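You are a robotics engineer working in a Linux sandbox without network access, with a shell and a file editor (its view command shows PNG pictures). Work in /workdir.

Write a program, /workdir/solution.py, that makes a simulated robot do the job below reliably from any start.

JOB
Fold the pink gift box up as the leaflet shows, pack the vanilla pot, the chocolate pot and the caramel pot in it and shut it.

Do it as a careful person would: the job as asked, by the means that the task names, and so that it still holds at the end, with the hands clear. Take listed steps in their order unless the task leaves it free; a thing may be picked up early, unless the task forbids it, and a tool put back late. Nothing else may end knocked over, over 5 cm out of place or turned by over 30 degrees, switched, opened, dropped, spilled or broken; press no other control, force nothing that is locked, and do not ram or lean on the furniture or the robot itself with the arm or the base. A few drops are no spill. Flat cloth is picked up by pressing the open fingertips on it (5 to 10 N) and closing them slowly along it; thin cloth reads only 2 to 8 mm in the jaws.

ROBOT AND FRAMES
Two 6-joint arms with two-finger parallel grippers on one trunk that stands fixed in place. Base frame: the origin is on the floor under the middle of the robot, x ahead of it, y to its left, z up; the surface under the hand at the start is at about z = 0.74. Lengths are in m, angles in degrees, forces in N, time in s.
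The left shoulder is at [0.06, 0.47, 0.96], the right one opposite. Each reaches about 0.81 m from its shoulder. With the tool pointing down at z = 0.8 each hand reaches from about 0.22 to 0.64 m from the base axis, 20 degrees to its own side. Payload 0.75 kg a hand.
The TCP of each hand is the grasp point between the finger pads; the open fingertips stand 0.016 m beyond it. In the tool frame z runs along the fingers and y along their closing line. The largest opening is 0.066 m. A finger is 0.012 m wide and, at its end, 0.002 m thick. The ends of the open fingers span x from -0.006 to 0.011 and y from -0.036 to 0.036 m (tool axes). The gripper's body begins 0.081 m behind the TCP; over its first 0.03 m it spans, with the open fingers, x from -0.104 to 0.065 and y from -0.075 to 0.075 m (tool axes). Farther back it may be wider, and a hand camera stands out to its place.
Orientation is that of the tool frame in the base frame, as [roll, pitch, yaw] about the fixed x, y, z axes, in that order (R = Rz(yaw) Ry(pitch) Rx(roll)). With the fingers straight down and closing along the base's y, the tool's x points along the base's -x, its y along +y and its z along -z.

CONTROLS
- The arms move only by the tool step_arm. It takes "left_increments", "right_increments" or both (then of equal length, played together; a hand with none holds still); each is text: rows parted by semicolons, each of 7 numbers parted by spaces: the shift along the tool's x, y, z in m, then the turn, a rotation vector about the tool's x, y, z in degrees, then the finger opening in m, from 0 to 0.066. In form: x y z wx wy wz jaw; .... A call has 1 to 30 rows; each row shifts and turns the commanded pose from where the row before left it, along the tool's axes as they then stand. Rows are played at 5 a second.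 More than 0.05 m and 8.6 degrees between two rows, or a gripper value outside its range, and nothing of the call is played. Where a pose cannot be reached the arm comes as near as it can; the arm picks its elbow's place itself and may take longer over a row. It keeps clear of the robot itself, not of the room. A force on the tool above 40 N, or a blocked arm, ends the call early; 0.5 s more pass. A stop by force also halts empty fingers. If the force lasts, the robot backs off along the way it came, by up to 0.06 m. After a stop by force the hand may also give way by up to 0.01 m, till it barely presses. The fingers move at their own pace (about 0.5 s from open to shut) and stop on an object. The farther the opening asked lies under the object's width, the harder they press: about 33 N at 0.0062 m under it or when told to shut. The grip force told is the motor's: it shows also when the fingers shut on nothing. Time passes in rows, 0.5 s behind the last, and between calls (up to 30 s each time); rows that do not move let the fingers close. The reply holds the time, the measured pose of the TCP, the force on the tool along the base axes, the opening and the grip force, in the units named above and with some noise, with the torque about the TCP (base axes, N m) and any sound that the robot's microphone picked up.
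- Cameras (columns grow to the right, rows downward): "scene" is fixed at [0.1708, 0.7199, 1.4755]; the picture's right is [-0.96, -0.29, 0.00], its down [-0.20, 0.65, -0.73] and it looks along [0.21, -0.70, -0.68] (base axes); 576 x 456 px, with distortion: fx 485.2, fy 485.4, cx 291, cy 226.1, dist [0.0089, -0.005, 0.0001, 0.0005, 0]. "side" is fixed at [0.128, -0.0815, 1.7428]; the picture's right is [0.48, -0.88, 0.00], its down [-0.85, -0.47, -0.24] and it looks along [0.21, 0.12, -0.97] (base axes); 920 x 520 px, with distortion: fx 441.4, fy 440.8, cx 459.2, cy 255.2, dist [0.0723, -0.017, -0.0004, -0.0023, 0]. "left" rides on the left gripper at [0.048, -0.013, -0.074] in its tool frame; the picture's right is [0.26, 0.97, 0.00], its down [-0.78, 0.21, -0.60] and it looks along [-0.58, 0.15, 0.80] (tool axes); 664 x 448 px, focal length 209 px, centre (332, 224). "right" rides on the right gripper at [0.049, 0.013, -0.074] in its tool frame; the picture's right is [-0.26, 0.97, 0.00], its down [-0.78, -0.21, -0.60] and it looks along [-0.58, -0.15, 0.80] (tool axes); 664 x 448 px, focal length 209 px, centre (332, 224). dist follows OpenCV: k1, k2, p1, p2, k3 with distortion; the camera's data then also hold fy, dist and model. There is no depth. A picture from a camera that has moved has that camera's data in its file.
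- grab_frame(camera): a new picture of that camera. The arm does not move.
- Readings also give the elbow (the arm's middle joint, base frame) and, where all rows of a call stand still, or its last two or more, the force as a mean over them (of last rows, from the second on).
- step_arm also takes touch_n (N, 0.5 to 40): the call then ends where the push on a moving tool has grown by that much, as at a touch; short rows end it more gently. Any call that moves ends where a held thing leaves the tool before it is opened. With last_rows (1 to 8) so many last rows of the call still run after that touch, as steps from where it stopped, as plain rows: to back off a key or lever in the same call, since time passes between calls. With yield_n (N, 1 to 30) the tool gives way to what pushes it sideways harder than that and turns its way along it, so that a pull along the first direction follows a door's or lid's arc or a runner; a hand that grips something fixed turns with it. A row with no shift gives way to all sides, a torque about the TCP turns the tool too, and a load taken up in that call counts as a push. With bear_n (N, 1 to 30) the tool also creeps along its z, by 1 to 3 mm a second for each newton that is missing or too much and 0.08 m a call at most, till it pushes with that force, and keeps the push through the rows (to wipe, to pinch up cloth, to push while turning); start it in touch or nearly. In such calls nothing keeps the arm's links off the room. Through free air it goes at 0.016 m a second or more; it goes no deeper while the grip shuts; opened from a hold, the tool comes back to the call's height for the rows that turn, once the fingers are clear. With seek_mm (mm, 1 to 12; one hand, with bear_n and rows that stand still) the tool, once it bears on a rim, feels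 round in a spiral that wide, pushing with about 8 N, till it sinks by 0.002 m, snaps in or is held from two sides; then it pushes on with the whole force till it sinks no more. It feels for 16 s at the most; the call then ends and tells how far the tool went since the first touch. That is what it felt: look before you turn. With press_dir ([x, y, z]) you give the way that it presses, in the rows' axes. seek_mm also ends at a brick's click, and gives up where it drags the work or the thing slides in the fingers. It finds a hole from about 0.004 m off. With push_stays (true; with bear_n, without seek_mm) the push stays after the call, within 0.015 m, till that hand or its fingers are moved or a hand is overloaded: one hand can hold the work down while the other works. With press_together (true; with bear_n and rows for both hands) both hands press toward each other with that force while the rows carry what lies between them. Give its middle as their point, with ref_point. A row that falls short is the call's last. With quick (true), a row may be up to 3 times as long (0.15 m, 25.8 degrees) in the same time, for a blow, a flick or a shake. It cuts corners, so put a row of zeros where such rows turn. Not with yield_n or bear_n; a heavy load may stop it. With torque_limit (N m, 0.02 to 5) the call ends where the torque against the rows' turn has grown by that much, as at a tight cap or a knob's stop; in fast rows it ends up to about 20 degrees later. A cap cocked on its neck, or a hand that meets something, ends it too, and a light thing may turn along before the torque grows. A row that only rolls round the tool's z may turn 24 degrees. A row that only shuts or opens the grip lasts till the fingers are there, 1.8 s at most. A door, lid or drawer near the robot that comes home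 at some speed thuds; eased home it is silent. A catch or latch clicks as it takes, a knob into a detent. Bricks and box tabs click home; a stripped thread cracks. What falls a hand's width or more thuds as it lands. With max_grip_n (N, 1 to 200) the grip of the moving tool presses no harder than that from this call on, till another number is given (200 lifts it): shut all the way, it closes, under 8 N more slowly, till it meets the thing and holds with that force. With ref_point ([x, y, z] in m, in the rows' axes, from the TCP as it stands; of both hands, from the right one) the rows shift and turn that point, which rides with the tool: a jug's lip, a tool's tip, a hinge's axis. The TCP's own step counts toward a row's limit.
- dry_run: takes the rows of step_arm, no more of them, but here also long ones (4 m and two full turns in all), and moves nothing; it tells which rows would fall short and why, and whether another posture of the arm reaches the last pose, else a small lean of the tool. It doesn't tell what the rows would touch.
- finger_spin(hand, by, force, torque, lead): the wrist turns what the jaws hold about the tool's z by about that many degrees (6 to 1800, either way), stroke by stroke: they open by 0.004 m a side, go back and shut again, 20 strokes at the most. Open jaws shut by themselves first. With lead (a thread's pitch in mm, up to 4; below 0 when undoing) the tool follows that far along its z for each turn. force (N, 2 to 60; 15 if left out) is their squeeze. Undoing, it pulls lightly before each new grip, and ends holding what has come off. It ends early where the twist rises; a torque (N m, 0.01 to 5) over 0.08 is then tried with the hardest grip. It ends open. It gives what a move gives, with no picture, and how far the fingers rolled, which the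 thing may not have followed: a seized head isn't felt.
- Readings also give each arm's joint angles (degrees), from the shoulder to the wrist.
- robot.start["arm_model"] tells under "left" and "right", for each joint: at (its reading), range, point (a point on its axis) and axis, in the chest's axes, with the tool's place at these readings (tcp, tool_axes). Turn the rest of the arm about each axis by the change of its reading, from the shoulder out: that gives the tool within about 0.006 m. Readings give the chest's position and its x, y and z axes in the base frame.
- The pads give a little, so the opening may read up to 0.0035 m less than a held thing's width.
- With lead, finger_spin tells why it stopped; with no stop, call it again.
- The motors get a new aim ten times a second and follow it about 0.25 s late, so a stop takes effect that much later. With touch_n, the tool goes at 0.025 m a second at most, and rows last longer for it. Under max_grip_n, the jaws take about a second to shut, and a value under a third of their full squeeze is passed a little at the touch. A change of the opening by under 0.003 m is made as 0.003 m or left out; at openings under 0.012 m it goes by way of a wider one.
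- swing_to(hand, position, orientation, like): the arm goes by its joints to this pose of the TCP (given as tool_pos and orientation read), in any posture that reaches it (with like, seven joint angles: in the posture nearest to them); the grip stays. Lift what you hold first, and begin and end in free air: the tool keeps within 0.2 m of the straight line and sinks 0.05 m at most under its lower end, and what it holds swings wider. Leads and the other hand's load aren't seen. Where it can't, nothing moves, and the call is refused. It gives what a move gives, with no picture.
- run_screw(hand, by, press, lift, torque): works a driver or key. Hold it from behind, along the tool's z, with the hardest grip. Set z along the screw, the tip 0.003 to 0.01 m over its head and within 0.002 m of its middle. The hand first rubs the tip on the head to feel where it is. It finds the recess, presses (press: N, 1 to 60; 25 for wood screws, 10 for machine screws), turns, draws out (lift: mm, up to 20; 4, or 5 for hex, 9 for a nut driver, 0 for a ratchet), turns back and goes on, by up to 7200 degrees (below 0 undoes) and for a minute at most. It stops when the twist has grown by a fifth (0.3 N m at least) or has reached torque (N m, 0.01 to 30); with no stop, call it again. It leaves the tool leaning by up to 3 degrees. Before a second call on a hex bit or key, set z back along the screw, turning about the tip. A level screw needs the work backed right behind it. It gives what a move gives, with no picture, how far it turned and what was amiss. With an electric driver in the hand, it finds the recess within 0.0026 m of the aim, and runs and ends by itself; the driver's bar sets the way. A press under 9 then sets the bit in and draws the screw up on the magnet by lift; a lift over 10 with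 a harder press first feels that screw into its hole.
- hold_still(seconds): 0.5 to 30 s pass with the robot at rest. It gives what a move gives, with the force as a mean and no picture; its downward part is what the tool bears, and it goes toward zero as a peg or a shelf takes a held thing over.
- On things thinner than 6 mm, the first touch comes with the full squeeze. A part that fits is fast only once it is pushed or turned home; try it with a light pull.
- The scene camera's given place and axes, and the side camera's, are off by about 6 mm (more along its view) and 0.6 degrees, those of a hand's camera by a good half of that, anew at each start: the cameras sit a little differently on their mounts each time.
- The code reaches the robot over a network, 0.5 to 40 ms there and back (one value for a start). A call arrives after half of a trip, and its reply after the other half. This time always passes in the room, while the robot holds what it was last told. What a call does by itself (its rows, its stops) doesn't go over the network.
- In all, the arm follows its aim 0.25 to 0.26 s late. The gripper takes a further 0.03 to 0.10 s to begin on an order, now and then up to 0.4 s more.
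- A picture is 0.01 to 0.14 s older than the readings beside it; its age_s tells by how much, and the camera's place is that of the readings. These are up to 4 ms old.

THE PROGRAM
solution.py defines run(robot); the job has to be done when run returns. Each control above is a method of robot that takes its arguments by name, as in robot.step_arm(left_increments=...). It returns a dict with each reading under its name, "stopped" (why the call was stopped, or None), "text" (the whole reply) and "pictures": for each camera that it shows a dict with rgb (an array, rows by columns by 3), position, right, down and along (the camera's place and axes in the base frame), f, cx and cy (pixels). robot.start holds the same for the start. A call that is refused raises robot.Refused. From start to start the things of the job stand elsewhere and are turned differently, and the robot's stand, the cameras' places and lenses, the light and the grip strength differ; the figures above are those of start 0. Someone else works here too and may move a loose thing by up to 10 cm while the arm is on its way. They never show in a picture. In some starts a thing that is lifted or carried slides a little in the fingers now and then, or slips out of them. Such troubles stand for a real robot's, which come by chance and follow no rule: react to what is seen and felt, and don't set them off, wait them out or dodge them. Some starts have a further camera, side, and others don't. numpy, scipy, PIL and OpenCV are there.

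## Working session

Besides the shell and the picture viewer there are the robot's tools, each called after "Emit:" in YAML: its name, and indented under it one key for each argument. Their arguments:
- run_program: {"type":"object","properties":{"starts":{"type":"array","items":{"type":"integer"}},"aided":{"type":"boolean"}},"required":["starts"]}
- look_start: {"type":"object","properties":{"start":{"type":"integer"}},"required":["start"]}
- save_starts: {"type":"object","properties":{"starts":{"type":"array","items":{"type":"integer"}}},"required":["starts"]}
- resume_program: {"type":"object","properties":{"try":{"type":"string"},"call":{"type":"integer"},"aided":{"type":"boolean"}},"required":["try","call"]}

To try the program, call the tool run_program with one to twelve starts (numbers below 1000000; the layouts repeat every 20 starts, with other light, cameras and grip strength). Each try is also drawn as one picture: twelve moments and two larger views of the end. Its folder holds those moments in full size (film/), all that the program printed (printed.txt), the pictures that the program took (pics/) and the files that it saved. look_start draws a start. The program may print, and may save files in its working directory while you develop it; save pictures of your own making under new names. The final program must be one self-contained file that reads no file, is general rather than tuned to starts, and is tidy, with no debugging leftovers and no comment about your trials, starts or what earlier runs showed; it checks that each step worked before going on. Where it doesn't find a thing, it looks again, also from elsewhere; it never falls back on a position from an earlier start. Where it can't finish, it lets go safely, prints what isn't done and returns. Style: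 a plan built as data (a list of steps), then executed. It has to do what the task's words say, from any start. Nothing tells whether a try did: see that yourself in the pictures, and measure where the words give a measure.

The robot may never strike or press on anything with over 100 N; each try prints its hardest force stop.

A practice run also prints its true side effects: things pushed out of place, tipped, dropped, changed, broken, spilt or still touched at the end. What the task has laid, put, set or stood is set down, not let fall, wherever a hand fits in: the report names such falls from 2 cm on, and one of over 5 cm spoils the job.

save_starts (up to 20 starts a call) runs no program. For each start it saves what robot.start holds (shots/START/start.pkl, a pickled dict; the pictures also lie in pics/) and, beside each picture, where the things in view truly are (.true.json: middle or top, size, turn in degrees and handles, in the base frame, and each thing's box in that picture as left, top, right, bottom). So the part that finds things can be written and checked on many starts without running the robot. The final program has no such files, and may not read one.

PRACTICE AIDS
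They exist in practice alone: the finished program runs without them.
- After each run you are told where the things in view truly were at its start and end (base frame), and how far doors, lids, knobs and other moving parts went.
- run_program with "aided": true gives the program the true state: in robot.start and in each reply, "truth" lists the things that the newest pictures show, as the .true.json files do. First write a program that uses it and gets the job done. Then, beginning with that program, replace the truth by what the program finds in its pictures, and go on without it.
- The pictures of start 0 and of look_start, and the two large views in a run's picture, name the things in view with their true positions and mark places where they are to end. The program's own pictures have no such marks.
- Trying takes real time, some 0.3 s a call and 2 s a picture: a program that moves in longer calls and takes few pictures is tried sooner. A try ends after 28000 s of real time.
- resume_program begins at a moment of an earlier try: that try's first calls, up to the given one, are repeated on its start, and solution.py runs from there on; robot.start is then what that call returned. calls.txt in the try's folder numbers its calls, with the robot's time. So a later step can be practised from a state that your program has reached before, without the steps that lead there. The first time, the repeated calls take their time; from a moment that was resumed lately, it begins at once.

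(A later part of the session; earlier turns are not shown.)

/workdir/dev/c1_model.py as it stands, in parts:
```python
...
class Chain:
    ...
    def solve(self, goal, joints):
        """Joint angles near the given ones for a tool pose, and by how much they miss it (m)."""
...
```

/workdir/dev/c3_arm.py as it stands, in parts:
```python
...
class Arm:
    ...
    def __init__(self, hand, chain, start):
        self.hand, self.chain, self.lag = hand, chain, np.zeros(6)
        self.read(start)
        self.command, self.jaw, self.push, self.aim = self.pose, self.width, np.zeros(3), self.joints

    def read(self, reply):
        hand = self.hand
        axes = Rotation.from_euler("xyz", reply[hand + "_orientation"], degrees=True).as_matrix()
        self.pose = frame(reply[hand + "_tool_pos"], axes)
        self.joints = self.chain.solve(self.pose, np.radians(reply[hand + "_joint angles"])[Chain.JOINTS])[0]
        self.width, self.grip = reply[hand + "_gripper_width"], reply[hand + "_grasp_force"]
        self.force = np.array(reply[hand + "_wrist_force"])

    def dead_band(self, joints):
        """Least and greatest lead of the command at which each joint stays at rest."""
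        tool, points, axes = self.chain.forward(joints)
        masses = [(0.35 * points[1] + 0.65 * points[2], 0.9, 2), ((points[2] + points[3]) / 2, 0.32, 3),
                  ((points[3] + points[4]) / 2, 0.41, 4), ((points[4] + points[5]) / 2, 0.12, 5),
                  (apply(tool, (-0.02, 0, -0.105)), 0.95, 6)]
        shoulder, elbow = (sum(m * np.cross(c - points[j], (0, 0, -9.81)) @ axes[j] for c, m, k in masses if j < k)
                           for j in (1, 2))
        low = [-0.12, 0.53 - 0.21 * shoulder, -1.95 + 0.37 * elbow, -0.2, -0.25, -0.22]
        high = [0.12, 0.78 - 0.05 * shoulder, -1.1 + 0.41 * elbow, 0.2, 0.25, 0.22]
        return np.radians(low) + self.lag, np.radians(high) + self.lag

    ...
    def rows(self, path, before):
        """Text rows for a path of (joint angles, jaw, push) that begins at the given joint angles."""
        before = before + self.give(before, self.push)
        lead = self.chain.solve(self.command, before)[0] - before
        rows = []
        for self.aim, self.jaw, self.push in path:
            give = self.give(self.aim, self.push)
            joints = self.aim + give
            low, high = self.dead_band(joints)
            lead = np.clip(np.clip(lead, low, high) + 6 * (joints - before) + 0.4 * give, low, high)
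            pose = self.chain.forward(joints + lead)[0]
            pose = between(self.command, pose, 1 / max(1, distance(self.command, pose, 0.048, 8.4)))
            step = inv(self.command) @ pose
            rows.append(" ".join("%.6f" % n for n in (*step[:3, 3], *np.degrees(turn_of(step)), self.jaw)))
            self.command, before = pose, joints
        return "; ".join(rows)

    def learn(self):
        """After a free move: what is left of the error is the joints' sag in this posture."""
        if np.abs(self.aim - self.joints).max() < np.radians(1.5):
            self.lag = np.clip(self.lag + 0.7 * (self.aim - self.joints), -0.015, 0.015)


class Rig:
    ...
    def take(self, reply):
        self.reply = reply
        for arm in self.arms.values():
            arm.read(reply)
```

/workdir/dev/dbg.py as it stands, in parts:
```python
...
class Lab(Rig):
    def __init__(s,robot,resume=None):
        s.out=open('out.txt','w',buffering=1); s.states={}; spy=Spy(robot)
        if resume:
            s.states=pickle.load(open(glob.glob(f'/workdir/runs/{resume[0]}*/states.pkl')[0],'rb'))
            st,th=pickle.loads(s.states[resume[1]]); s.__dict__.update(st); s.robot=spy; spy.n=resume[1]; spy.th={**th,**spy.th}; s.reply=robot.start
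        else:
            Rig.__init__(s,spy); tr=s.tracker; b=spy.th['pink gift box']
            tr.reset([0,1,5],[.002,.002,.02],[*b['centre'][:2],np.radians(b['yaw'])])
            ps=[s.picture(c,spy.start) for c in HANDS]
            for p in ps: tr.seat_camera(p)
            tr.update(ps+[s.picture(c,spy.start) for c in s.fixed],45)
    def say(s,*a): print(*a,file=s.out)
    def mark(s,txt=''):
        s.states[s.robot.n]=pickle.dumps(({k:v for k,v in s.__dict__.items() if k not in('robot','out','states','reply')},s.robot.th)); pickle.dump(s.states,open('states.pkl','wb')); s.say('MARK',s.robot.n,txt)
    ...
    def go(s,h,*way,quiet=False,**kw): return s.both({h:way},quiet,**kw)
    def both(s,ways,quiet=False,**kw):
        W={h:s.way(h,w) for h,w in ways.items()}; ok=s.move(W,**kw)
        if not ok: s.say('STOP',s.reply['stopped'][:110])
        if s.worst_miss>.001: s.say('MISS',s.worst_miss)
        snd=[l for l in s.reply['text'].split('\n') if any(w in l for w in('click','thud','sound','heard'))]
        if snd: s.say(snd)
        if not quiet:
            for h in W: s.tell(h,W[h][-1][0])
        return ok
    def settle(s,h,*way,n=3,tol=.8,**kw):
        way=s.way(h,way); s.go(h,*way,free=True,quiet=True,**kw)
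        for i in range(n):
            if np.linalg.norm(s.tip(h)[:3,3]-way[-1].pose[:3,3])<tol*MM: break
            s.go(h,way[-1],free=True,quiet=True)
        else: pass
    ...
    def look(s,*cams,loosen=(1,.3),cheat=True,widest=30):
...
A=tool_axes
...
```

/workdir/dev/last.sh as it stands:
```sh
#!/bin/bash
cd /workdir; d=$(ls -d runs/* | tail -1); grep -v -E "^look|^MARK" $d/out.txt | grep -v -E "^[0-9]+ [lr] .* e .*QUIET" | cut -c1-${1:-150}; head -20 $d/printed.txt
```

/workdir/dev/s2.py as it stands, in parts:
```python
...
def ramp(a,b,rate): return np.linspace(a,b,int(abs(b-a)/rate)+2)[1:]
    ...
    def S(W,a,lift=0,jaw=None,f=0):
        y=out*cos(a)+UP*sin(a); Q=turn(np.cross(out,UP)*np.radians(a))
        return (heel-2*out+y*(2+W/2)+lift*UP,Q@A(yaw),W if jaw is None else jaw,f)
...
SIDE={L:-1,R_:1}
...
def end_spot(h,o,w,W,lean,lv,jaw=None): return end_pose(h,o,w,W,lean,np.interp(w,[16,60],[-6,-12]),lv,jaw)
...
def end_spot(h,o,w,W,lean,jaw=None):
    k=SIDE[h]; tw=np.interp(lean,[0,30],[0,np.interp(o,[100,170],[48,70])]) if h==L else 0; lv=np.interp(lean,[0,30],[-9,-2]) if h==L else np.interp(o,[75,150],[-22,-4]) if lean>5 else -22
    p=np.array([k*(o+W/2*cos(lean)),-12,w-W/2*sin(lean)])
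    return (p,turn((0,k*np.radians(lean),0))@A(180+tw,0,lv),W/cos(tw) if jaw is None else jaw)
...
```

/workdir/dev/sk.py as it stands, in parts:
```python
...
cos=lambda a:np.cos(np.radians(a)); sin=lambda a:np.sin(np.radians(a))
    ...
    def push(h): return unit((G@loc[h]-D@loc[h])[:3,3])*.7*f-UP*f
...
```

```bash
/workdir/dev/last.sh 170; grep MARK $(ls -d /workdir/runs/* | tail -1)/out.txt | tr '\n' ' '
```

```text
170 r 65,-0,1 e -1.6,2.6,-0.8 F -4,1,16 j0.0/22 | 361,171,741 -96 t0 B=73 F=73 li=24 lw=20 ri=25
176 l -111,11,31 e 3.6,5.1,3.8 F -0,6,-3 j24.1/0 | 361,171,741 -96 t0 B=73 lbe=92 li=24 lo=1 lw=20
177 l -70,41,29 e 4.9,6.2,5.5 F -2,-4,2 j0.0/19 | 361,171,741 -96 t0 B=62 F=73 lbe=154 lo=1 lw=20
179 l -187,-29,97 e 3.5,1.0,-0.1 F -2,5,-4 j0.0/20 | 361,171,741 -96 t0 B=61 F=73 li=24 lo=1 ri=25
185 l -109,-11,36 e 2.0,3.3,1.6 F -2,-3,1 j23.5/0 | 361,171,741 -96 t0 B=61 F=74 lbe=91 lfe=90 li=24 lo=1
186 l -70,-41,29 e 3.6,5.0,2.4 F 1,5,-2 j0.0/21 | 361,170,741 -96 t0 B=61 F=60 lbe=91 lfe=146 lo=1 ri=25
188 l -174,-36,111 e 1.3,-3.5,-3.0 F 2,5,-2 j0.0/21 | 361,170,741 -96 t0 B=61 F=60 lfe=86 li=24 ri=25
194 l -200,-12,6 e -18.4,11.2,3.7 F -14,2,3 j0.0/22 | 362,170,741 -97 t0 B=61 F=60 lfe=86 li=29 lt=-1 ri=25
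195 l -170,-12,7 e -42.5,21.3,6.7 F -27,-5,14 j0.0/21 | 365,167,741 -98 t0 B=61 F=60 lfe=86 li=36 lt=-3 ri=25
STOP stopped in row 10 (left hand): the force on the tool passed its limit at 40 N (the readings are from after the
196 l -161,-12,14 e -32.0,17.3,5.4 F -1,1,-2 j0.0/0 | 366,166,741 -99 t0 B=61 F=60 lbe=91 lfe=86 li=48 lo=7 lt=6
197 l -152,-12,26 e -4.6,6.1,4.9 F -2,4,-4 j0.0/0 | 366,166,741 -99 t0 B=61 F=60 lbe=91 lfe=86 li=46 lo=35 lt=6
198 l -140,-12,38 e -4.9,4.8,5.0 F -2,3,-3 j0.0/0 | 365,166,741 -98 t0 B=61 F=60 lbe=91 lfe=86 li=35 lo=50 lt=3
199 l -126,-12,48 e -2.2,2.0,3.8 F -2,3,-3 j7.8/0 | 366,163,741 -98 t0 B=62 F=60 lbe=91 lfe=86 li=32 lo=68 lt=2
200 l -119,-12,56 e -1.9,1.0,2.2 F -0,0,-6 j32.0/0 | 362,142,741 -95 t0 B=62 F=60 lbe=91 lfe=86 li=32 lo=59 lt=2
201 l -109,-12,58 e -1.0,5.1,4.5 F -1,-4,1 j50.7/0 | 362,127,741 -95 t0 B=62 F=60 lbe=91 lfe=86 li=33 lo=59 lt=2 lw=20
202 l -94,-12,58 e -1.3,1.7,3.5 F -2,-4,2 j56.8/0 | 361,113,741 -94 t0 B=62 F=60 lbe=90 lfe=86 li=36 lo=59 lt=3 lw=20
203 l -90,-12,50 e -1.6,7.6,5.5 F 1,3,-4 j41.8/0 | 361,105,741 -93 t0 B=62 F=60 lbe=90 lfe=86 li=42 lo=56 lt=4 lw=20
204 l -91,-12,39 e -2.7,7.8,5.7 F -3,-4,1 j35.7/0 | 361,104,741 -93 t0 B=62 F=60 lbe=90 lfe=86 li=52 lo=56 lt=7 lw=20
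205 l -96,-12,24 e -3.4,7.6,4.6 F -1,1,2 j26.5/0 | 361,103,741 -93 t0 B=62 F=60 lbe=90 lfe=86 li=45 lo=57 lt=5 lw=20
206 l -99,-12,16 e -2.1,8.1,5.9 F 0,1,4 j17.3/0 | 361,103,741 -93 t0 B=62 F=60 lbe=90 lfe=86 li=43 lo=54 lt=4 lw=20
207 l -103,-12,14 e -2.2,7.7,5.8 F -0,-1,0 j0.0/19 | 361,103,741 -93 t0 B=62 F=60 lbe=90 lfe=86 li=39 lo=48 lt=3 lw=20
208 l -103,-12,110 e -3.7,3.9,3.5 F 0,-0,-5 j24.1/0 | 361,103,741 -93 t0 B=62 F=60 lbe=90 lfe=86 li=31 lo=31 lt=1 lw=20
MARK 188  MARK 206  MARK 208  
```

```bash
cd /workdir; python - <<'EOF'
s=open('dev/c3_arm.py').read()
s=s.replace("self.hand, self.chain, self.lag = hand, chain, np.zeros(6)","self.hand, self.chain, self.lag = hand, chain, np.zeros((2, 6))")
s=s.replace("return np.radians(low) + self.lag, np.radians(high) + self.lag","return np.radians([low, high]) + self.lag")
s=s.replace("""            self.command, before = pose, joints
""","""            self.command, before = pose, joints
        self.leading = (lead - low) / (high - low)
""")
s=s.replace("""            self.lag = np.clip(self.lag + 0.7 * (self.aim - self.joints), -0.015, 0.015)
""","""            share = 0.2 + 0.5 * np.array([1 - self.leading, self.leading])
            lag = np.clip(self.lag + share * (self.aim - self.joints), -0.015, 0.015)
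            low, high = self.dead_band(self.joints) - self.lag + lag
            self.lag = lag + np.outer([-0.5, 0.5], np.maximum(np.radians(0.1) - (high - low), 0))
""")
open('dev/c3_arm.py','w').write(s)
s=open('dev/dbg.py').read()
s=s.replace("        if not ok: s.say('STOP'","""        for h in W:
            a=s.arms[h]
            if ok and not a.push.any():
                with open('joints.txt','a') as f: print(HANDS.index(h),*a.joints,*(a.chain.solve(a.command,a.joints)[0]-a.joints),*a.leading,*(a.aim-a.joints),file=f)
        if not ok: s.say('STOP'""")
s=s.replace("s.robot=spy; spy.n=resume[1];","s.robot=spy; spy.n=resume[1]; [setattr(a,'lag',a.lag*np.ones((2,6))) for a in s.arms.values()];")
open('dev/dbg.py','w').write(s)
EOF
cat >> dev/s2.py <<'EOF'
def ear_push(h,wall,t,phi,r=39):
    k=SIDE[h]; m=1 if wall=='back' else -1
    e=np.array([0,m*cos(t),sin(t)]); n=np.array([0,-m*sin(t),cos(t)])
    r=np.interp(phi,[0,50],[r+2,r]); s=np.interp(phi,[0,90],[22,13])
    p=np.array([k*103.5,m*51,.75])+s*e+r*(k*X*cos(phi)+n*sin(phi))
    W=np.interp(phi,[10,70,100,115],[60 if m>0 else 40,25,20,0])
    R=A(-k*np.interp(phi,[0,150],[88,75 if h==L else 62]),k*np.interp(phi,[20,150],[28,34] if m>0 else [24,30]),np.interp(phi,[0,60,130],[-4,-12,-25] if m>0 else [-6,-2,8]))
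    y=R[:,1]*np.sign(R[:,1]@n)
    return (p+y*W/2,R,W)
def fold_ear(b,h,wall,look=True,top=144):
    t=b.robot.th[wall]['now']; S=lambda phi:ear_push(h,wall,t,phi); k=SIDE[h]; p,R,W=S(-14)
    b.go(h,(p-60*R[:,2],R,W),far=True,free=True,quiet=True)
    if look: b.look(h,loosen=(2,1))
    b.settle(h,(p-30*R[:,2],R,W),n=0); b.settle(h,S(-14),n=1)
    for a,c in ((-14,60),(60,115),(115,top)): b.go(h,*[S(x) for x in ramp(a,c,8)],free=True)
    b.take(b.robot.hold_still(seconds=8))
    p,R,W=S(90); b.go(h,*[S(a)[:2] for a in ramp(top,90,10)],(p-55*R[:,2],R),(p-80*R[:,2]+(k*50,-20,10),R),free=True)
END_PATH=[(217,8,0,24),(208,24,0,24),(196,38,0,25),(178,52,0,26),(155,60,0,28),(132,66,0,30),(110,72,20,32),(92,72,34,33),(78,68,38,33),(72,55,38,15),(73,40,36,2),(82,24,27,0),(90,16,18,0)]
def close_end(b,h):
    p,R,W=end_spot(h,228,6,0,24)
    b.go(h,(p+(0,0,110),R,0),far=True,free=True,quiet=True); b.look(h,loosen=(2,1))
    b.settle(h,(p+(0,0,15),R,0),n=0); b.settle(h,(p,R,0),n=1)
    for i,P in enumerate(END_PATH):
        if not b.go(h,end_spot(h,*P),step=.006,swing=4,free=True): return
        if i==8: b.mark()
    b.mark()
    b.go(h,end_spot(h,95,14,13,0),end_spot(h,100,14,6,0,0),end_spot(h,100,14,6,0,0),end_spot(h,100,14,6,0,0))
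    b.go(h,end_spot(h,100,14,6,0,24),end_spot(h,100,110,6,0,24))
EOF
```

```text
(no output)
```

Emit:
resume_program:
  try: "033_start6"
  call: 164
  aided: true

```text
start 6: the program ran to its end; ended at 477 s after 44 calls; force stops 2, the hardest at 43 N; side effects: gift box front is still touched; gift box left front ear is still touched; gift box right inner is still touched; gift box flap is still touched; gift box left side is still touched; picture: runs/035_start6/film.png
truly, at the start (base frame, m): pink gift box middle [0.35, 0.163, 0.741], turned -108.0 degrees; vanilla pot middle [0.341, -0.184, 0.771], turned -87.0 degrees; pink gift box inside top [0.354, 0.161, 0.742], turned -108.0 degrees; chocolate pot middle [0.428, -0.161, 0.771], turned -75.0 degrees; caramel pot middle [0.515, -0.138, 0.771], turned -63.0 degrees; pink gift box front wall middle [0.275, 0.187, 0.741], turned to 0.0 degrees (shut 90.0, open 0.0); pink gift box back wall middle [0.425, 0.138, 0.741], turned to -0.0 degrees (shut 90.0, open 0.0); pink gift box right outer wall middle [0.308, 0.035, 0.741], turned to -0.0 degrees (shut 90.0, open 0.0); pink gift box right front ear middle [0.237, 0.068, 0.741], turned to -0.0 degrees (shut 90.0, open 0.0); pink gift box right back ear middle [0.384, 0.019, 0.741], turned to 0.0 degrees (shut 90.0, open 0.0); pink gift box right wall top middle [0.299, 0.007, 0.741], turned to -0.0 degrees (shut 90.0, open 0.0); pot board middle [0.428, -0.161, 0.745], turned -75.0 degrees; pink gift box right inner wall middle [0.289, -0.022, 0.741], turned to -0.0 degrees (shut 90.0, open 0.0); pink gift box lid middle [0.499, 0.113, 0.741], turned to -0.0 degrees (shut 90.0, open 0.0); pink gift box left outer wall middle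 [0.392, 0.29, 0.741], turned to -0.0 degrees (shut 90.0, open 0.0); pink gift box right lid wing middle [0.463, 0.001, 0.741], turned to 0.0 degrees (shut 90.0, open 0.0)
truly, at the end (base frame, m): pink gift box middle [0.325, 0.346, 0.805], turned 171.0 degrees; vanilla pot middle [0.341, -0.184, 0.771], turned -87.0 degrees; pink gift box inside top [0.325, 0.343, 0.802], turned 171.0 degrees; chocolate pot middle [0.428, -0.161, 0.771], turned -75.0 degrees; caramel pot middle [0.515, -0.138, 0.771], turned -63.0 degrees; pink gift box left front ear middle [0.448, 0.376, 0.854], turned to 38.6 degrees (shut 90.0, open 0.0); pink gift box left outer wall middle [0.435, 0.304, 0.826], turned to 68.6 degrees (shut 90.0, open 0.0); pink gift box tuck flap middle [0.298, 0.147, 0.75], turned to 1.9 degrees (shut 90.0, open 0.0); pink gift box left wall top middle [0.44, 0.277, 0.838], turned to 0.4 degrees (shut 90.0, open 0.0); pink gift box left back ear middle [0.421, 0.28, 0.786], turned to 91.5 degrees (shut 90.0, open 0.0); pink gift box front wall middle [0.329, 0.387, 0.833], turned to -108.6 degrees (shut 90.0, open 0.0); pink gift box left inner wall middle [0.432, 0.251, 0.849], turned to 30.1 degrees (shut 90.0, open 0.0); pink gift box left lid wing middle [0.424, 0.201, 0.767], turned to 19.3 degrees (shut 90.0, open 0.0); pink gift box lid middle [0.31, 0.22, 0.75], turned to 6.9 degrees (shut 90.0, open 0.0); pink gift box back wall middle [0.321, 0.297, 0.755], turned to 58.1 degrees (shut 90.0, open 0.0); pink gift box right lid wing middle [0.193, 0.238, 0.741], turned to 1.9 degrees (shut 90.0, open 0.0)
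truly, parts that move: pink gift box front wall turns from 90 (shut) to 0 (open) degrees: 0 at the start, -140 to 91.4 on the way, -108.6 at the end; pink gift box back wall turns from 90 (shut) to 0 (open) degrees: -0 at the start, -0 to 78.7 on the way, 58.1 at the end; pink gift box right outer wall turns from 90 (shut) to 0 (open) degrees: -0 at the start, -0 to 11.8 on the way, 11.8 at the end; pink gift box right front ear turns from 90 (shut) to 0 (open) degrees: -0 at the start, -0 to 0.7 on the way, 0.7 at the end; pink gift box right back ear turns from 90 (shut) to 0 (open) degrees: 0 at the start, 0 to 5.1 on the way, 4.3 at the end; pink gift box right wall top turns from 90 (shut) to 0 (open) degrees: -0 at the start, -1.6 to 1.1 on the way, 1.1 at the end; pink gift box right inner wall turns from 90 (shut) to 0 (open) degrees: -0 at the start, -0 to 25.5 on the way, 25.5 at the end; pink gift box lid turns from 90 (shut) to 0 (open) degrees: -0 at the start, -0.5 to 8 on the way, 6.9 at the end
```

```bash
/workdir/dev/last.sh 170 | sed 's/ ri=25//; s/ lw=20//'; grep MARK $(ls -d /workdir/runs/* | tail -1)/out.txt | tr '\n' ' '
```

```text
170 r 65,-0,1 e -1.1,1.1,-0.8 F -2,0,18 j0.0/22 | 361,171,741 -96 t0 B=73 F=73 li=24
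176 l -124,8,22 e 3.0,7.7,3.5 F -1,7,-4 j31.3/0 | 361,171,741 -96 t0 B=79 lbe=67 li=24 lo=1
177 l -87,21,23 e 5.9,7.4,4.0 F -2,-4,3 j0.0/19 | 361,171,741 -96 t0 B=68 F=73 lbe=130 lo=1
178 l -72,33,20 e 5.5,7.1,5.5 F -1,-5,4 j0.0/20 | 361,171,741 -96 t0 B=66 F=73 lbe=154 lo=1
180 l -195,-36,95 e 2.6,4.4,0.9 F -1,6,-4 j0.0/20 | 361,171,741 -96 t0 B=66 F=73 li=24 lo=1
STOP stopped in row 2 (left hand): the force on the tool passed its limit at 43 N (the readings are from after the 
186 l -122,-10,27 e 1.2,-4.5,1.1 F -1,-5,3 j29.2/1 | 374,167,741 -104 t0 B=66 F=78 lbe=92 lfe=2 li=24
187 l -87,-21,23 e -5.0,3.5,1.1 F -2,4,5 j1.0/28 | 377,162,741 -106 t0 B=66 F=89 lbe=92 lfe=1 li=24
188 l -72,-33,20 e -6.2,9.8,4.5 F -7,4,19 j1.0/28 | 365,149,741 -108 t0 B=66 F=90 lbe=92 lfe=1 li=24
190 l -188,-24,106 e 3.6,-8.4,-2.6 F -1,5,-4 j1.0/28 | 364,261,782 -105 t37 F=52 lfe=1 li=24 rfe=1 ri=20 ro=1 rt=-2
MISS 0.03122375273744543
MISS 0.03312893069216905
MISS 0.0331289306887034
MISS 0.03239093665432253
197 l -217,-12,8 e 2.0,4.1,2.4 F -10,8,3 j5.4/28 | 386,353,770 -170 t32 B=32 F=-127 lbe=92 lfe=33 li=37 lo=26 lt=2 rbe=4 rw=1 T=1
MISS 0.029707560633123794
198 l -208,-12,24 e 7.6,6.1,-2.8 F -6,6,-5 j2.4/28 | 362,374,775 176 t34 B=34 F=-130 lbe=92 lfe=29 li=32 lo=27 lt=1 lw=19 rw=3 T=1
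MISS 0.018944846500007075
199 l -196,-12,38 e 1.1,4.2,-1.3 F -6,6,-4 j1.4/28 | 356,380,785 176 t40 B=38 F=-139 lbe=92 lfe=24 li=32 lo=32 lt=1 lw=19 rw=3 T=1
MISS 0.007475437620598057
200 l -178,-12,52 e 0.8,2.8,1.8 F -9,8,-4 j1.0/28 | 340,378,798 172 t39 B=34 F=-140 lbe=92 lfe=27 li=32 lo=30 lt=1 lw=19 rw=1 T=1
MISS 0.003995686153815225
201 l -155,-12,60 e -6.0,2.5,6.0 F -12,9,-1 j1.0/28 | 329,364,816 174 t38 B=26 F=-139 lbe=92 lfe=25 li=32 lo=32 lt=1 lw=19 rw=1 T=1
MISS 0.011841038704319979
202 l -132,-12,66 e -24.0,1.9,9.5 F -20,13,1 j1.4/28 | 324,363,817 173 t38 B=26 F=-140 lbe=92 lfe=28 li=32 lo=27 lt=1 lw=19 L=2 rw=1 T=1
MISS 0.03694920275944542
203 l -118,-12,67 e -9.5,-5.3,-3.9 F -8,2,4 j32.6/1 | 325,356,799 173 t52 B=48 F=-124 lbe=92 lfe=18 li=31 lo=75 lt=1 lw=19 L=5 rw=1 T=1
MISS 0.04887743610351902
204 l -106,-12,63 e -15.0,-2.4,2.1 F -16,6,-1 j50.7/0 | 325,350,802 172 t60 B=54 F=-122 lbe=92 lfe=18 li=31 lo=73 lt=1 lw=19 L=8 rw=1 T=2
MISS 0.0489052394362802
205 l -94,-12,58 e -23.2,-0.3,3.9 F -24,11,2 j57.5/2 | 325,346,801 172 t65 B=59 F=-111 lbe=92 lfe=26 li=31 lo=74 lt=1 lw=19 L=8 rw=1 T=3
STOP stopped in row 12 (left hand): the force on the tool passed its limit at 40 N (the readings are from after the
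MISS 0.11164438761609573
206 l -90,-12,50 e -43.7,7.8,18.6 F 1,-2,1 j42.2/3 | 325,346,805 171 t66 B=58 F=-109 lbe=92 lfe=39 li=30 lo=69 lw=19 L=7 rw=2 T=2
MARK 190  MARK 205  MARK 206  
```

```bash
cd /workdir; ls dev runs | head -80; wc -l dev/*.py; cat dev/c1_model.py
```

```text
dev:
__pycache__
an1.py
an2.py
an3.py
an4.py
box0.py
c1_model.py
c2_vision.py
c3_arm.py
cam.py
dbg.py
fing.py
flat.png
kin.py
last.sh
lib0.py
lib1.py
m_scene.png
mont.py
off.py
s2.py
show.py
sk.py
t.png
t1.py
t2.png
test1.py

runs:
002_start0
003_start0
004_start0
004_start5
005_start0
006_start0
007_start0
008_start0
009_start0
010_start0
011_start0
012_start0
013_start0
014_start0
015_start0
016_start0
017_start0
017_start6
018_start6
019_start6
020_start6
021_start6
022_start6
023_start6
024_start6
025_start6
026_start6
027_start6
028_start6
029_start6
030_start6
031_start6
032_start6
033_start6
034_start6
035_start6
   25 dev/an1.py
   21 dev/an2.py
   36 dev/an3.py
   26 dev/an4.py
   46 dev/box0.py
  207 dev/c1_model.py
  289 dev/c2_vision.py
  174 dev/c3_arm.py
   24 dev/cam.py
  104 dev/dbg.py
   50 dev/fing.py
   30 dev/kin.py
   31 dev/lib0.py
   72 dev/lib1.py
    9 dev/mont.py
   37 dev/off.py
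  155 dev/s2.py
   16 dev/show.py
  158 dev/sk.py
   14 dev/t1.py
   16 dev/test1.py
 1540 total
import cv2
import numpy as np
from scipy.spatial.transform import Rotation

MM = 0.001
HANDS = ("left", "right")
TABLE_Z = 0.74
inv = np.linalg.inv


# ---------------------------------------------------------------- geometry

def unit(v):
    v = np.asarray(v, float)
    return v / (np.linalg.norm(v, axis=-1, keepdims=True) + 1e-12)


def turn(rotvec):
    return cv2.Rodrigues(np.asarray(rotvec, float))[0]


def turn_of(matrix):
    return Rotation.from_matrix(matrix[:3, :3]).as_rotvec()


def frame(position=(0, 0, 0), axes=np.eye(3)):
    pose = np.eye(4)
    pose[:3, :3], pose[:3, 3] = axes, position
    return pose


def hinge(point, axis, angle):
    axes = turn(axis * angle)
    return frame(point - axes @ point, axes)


def apply(pose, points):
    return np.asarray(points) @ pose[:3, :3].T + pose[:3, 3]


def twists_of(pose):
    """Six rows (spin, velocity): shifts along the pose's axes, then turns about them."""
    axes = pose[:3, :3].T
    return np.block([[np.zeros((3, 3)), axes], [axes, np.cross(pose[:3, 3], axes)]])


def nudge(six):
    return frame(six[:3], turn(six[3:]))


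def corners(x, y, z):
    return np.array([(a, b, c) for a in x for b in y for c in z], float)


# ---------------------------------------------------------------- the box
# Box frame: u to the right, v to the back, w up, from the table under the floor's middle.

CARD = 1.5 * MM


class Panel:
    def __init__(self, name, parent, outline, mirror=(1, 1)):
        """The outline (mm, on the flat blank) begins with the crease to the parent."""
        self.name, self.parent = name, parent
        flat = np.array(outline, float) * mirror * MM
        self.outline = np.c_[flat, np.full(len(flat), CARD / 2)]
        self.middle = self.outline.mean(0)
        along = unit(np.roll(self.outline, -1, 0) - self.outline)
        outward = np.cross(along, (0, 0, 1))
        self.outward = outward * np.sign(((self.outline - self.middle) * outward).sum(1))[:, None]
        self.pivot, self.axis = self.outline[0], np.cross(-self.outward[0], (0, 0, 1))


def make_panels():
    wall = [(-103.5, 51), (103.5, 51), (103.5, 106.8), (-103.5, 106.8)]
    ear = [(103.5, 53.8), (103.5, 105), (126, 104.7), (151, 90.3), (151, 56.5), (148.5, 54)]
    wing = [(97.5, 202), (97.5, 108), (110, 112), (124, 121.5), (136.5, 136), (146.8, 153), (146.8, 185)]
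    tuck = [(94.2, 206), (94.2, 238), (91.5, 247), (85, 254), (76, 257)]
    panels = [
        Panel("floor", None, [(-105.8, -51), (105.8, -51), (105.8, 51), (-105.8, 51)]),
        Panel("front", "floor", wall, (1, -1)),
        Panel("back", "floor", wall),
        Panel("lid", "back", [(-97.5, 106.8), (97.5, 106.8), (97.5, 206), (-97.5, 206)]),
        Panel("tuck", "lid", [(-94.2, 206)] + tuck + [(-u, v) for u, v in tuck[:0:-1]]),
    ]
    for side, s in zip(HANDS, (-1, 1)):
        panels += [
            Panel(side + " front ear", "front", ear, (s, -1)),
            Panel(side + " back ear", "back", ear, (s, 1)),
            Panel(side + " outer", "floor", [(105.8, -51.5), (105.8, 51.5), (161.7, 51.5), (161.7, -51.5)], (s, 1)),
            Panel(side + " top", side + " outer", [(161.7, -49), (161.7, 49), (166.7, 49), (166.7, -49)], (s, 1)),
            Panel(side + " inner", side + " top", [(166.7, -49), (166.7, 49), (221, 46), (221, -46)], (s, 1)),
            Panel(side + " wing", "lid", wing, (s, 1)),
        ]
    return panels


PANELS = make_panels()
INDEX = {p.name: i for i, p in enumerate(PANELS)}


def make_carries():
    """carries[i, j]: folding panel i takes panel j along."""
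    carries = np.eye(len(PANELS), dtype=bool)
    for j, panel in enumerate(PANELS[1:], 1):
        carries[:, j] |= carries[:, INDEX[panel.parent]]
    return carries


CARRIES = make_carries()


def panel_poses(base, angles):
    poses = [base]
    for panel, angle in zip(PANELS[1:], angles):
        poses.append(poses[INDEX[panel.parent]] @ hinge(panel.pivot, panel.axis, angle))
    return np.array(poses)


def make_rims(spacing=4 * MM):
    """Points along all panel borders: place, outward way, panel, and the panel joined there (or -1)."""
    rims = []
    for i, panel in enumerate(PANELS):
        for k, (a, b) in enumerate(zip(panel.outline, np.roll(panel.outline, -1, 0))):
            count = int(np.linalg.norm(b - a) / spacing)
            for share in (np.arange(count) + 0.5) / max(count, 1):
                point = a + share * (b - a)
                probe = point + panel.outward[k] * 0.5 * MM
                joined = [j for j, other in enumerate(PANELS)
                          if j != i and (((probe - other.outline) * other.outward).sum(1) < 0).all()]
                thumb_notch = panel.name == "front" and k == 2 and abs(point[0]) < 11 * MM
                tab = panel.name.endswith("inner") and k == 2 and abs(point[1]) < 10 * MM
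                if not (thumb_notch or tab):
                    rims.append((point, panel.outward[k], i, joined[0] if joined else -1))
    return [np.array(column) for column in zip(*rims)]


RIM_POINT, RIM_OUT, RIM_PANEL, RIM_JOINED = make_rims()


def ray_hits(poses, eye, points):
    """For each panel and point: where the ray from the eye meets the panel (1 at the point), else inf."""
    hits = np.full((len(PANELS), len(points)), np.inf)
    for i, (panel, pose) in enumerate(zip(PANELS, poses)):
        back = inv(pose)
        start = apply(back, eye)
        way = apply(back, points) - start
        reach = (CARD / 2 - start[2]) / (way[:, 2] + 1e-12)
        met = start + reach[:, None] * way
        inside = (met @ panel.outward.T <= (panel.outline * panel.outward).sum(1)).all(1) & (reach > 0)
        hits[i, inside] = reach[inside]
    return hits


# ---------------------------------------------------------------- the robot

TIP = frame(np.array([3.3, 0, 17.5]) * MM)
FINGER = np.array([(8.3, 0, 17.5), (-1.6, 0, 17.5), (8.3, 2.5, 17.5), (-1.6, 2.5, 17.5), (20, 26.5, -38),
                   (-22, 26.5, -38), (-27, 7, -50), (-27, 27, -50), (25, 7.5, -54), (25, 27, -54)]) * MM
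CARRIAGE = corners((-20, 20), (7.5, 28), (-54, -71)) * MM
BODY = [corners((-30, 28), (-75, 75), (-81, -105)) * MM, corners((-104, -55), (-22, 22), (-85, -140)) * MM,
        corners((-60, 30), (-28, 28), (-100, -190)) * MM, corners((30, 65), (-26, 26), (-66, -98)) * MM]
FINGER_EDGES = np.array([[(-2.8, 0.5, 14.2), (-23.8, 6.4, -42.4)], [(6.3, 0.2, 17.5), (0.4, 0.2, 17.5)],
                         [(8.4, 4.2, 15.0), (14.5, 16.8, -14.9)]]) * MM


class Chain:
    """The six moving joints of one arm."""
    JOINTS = [0, 1, 3, 4, 5, 6]

    def __init__(self, model, chest):
        self.rest = np.radians(model["at"])[self.JOINTS]
        self.limits = np.radians(model["range"])[self.JOINTS]
        self.points = apply(chest, np.array(model["point"])[self.JOINTS])
        self.axes = unit(np.array(model["axis"])[self.JOINTS]) @ chest[:3, :3].T
        self.tool = chest @ frame(model["tcp"], Rotation.from_matrix(np.transpose(model["tool_axes"])).as_matrix())

    def forward(self, joints):
        """Tool pose, and a point and the axis of each joint."""
        pose, points, axes = np.eye(4), [], []
        for point, axis, angle in zip(self.points, self.axes, joints - self.rest):
            points.append(apply(pose, point))
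            axes.append(pose[:3, :3] @ axis)
            pose = pose @ hinge(point, axis, angle)
        return pose @ self.tool, np.array(points), np.array(axes)

    def solve(self, goal, joints):
        """Joint angles near the given ones for a tool pose, and by how much they miss it (m)."""
        joints = np.array(joints, float)
        for _ in range(50):
            pose, points, axes = self.forward(joints)
            miss = np.r_[goal[:3, 3] - pose[:3, 3], 0.2 * turn_of(goal[:3, :3] @ pose[:3, :3].T)]
            if np.linalg.norm(miss) < 2e-5:
                break
            jacobian = np.vstack([np.cross(axes, pose[:3, 3] - points).T, 0.2 * axes.T])
            step = jacobian.T @ np.linalg.solve(jacobian @ jacobian.T + 2e-5 * np.eye(6), miss)
            joints = np.clip(joints + step * min(1, 0.25 / np.abs(step).max()), *self.limits.T)
        return joints, np.linalg.norm(miss)

    def posture(self, goal):
        """Joint angles for a tool pose, with the elbow up and the wrist unflipped."""
        way = goal[:3, 3] - 0.15 * goal[:3, 2] - self.points[0]
        side = np.sign(self.points[0][1])
        seed = np.r_[-side * np.arctan2(way[1], way[0]), np.radians([25, 100, 0, 55, 0])]
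        seed[5] = turn_of(inv(self.forward(seed)[0]) @ goal) @ self.tool[:3, :3].T @ self.axes[5]
        tries = [self.solve(goal, seed + (0, 0, 0, 0, 0, shift)) for shift in (0, -2 * np.pi * np.sign(seed[5]))]
        return min(tries, key=lambda found: found[1])
```

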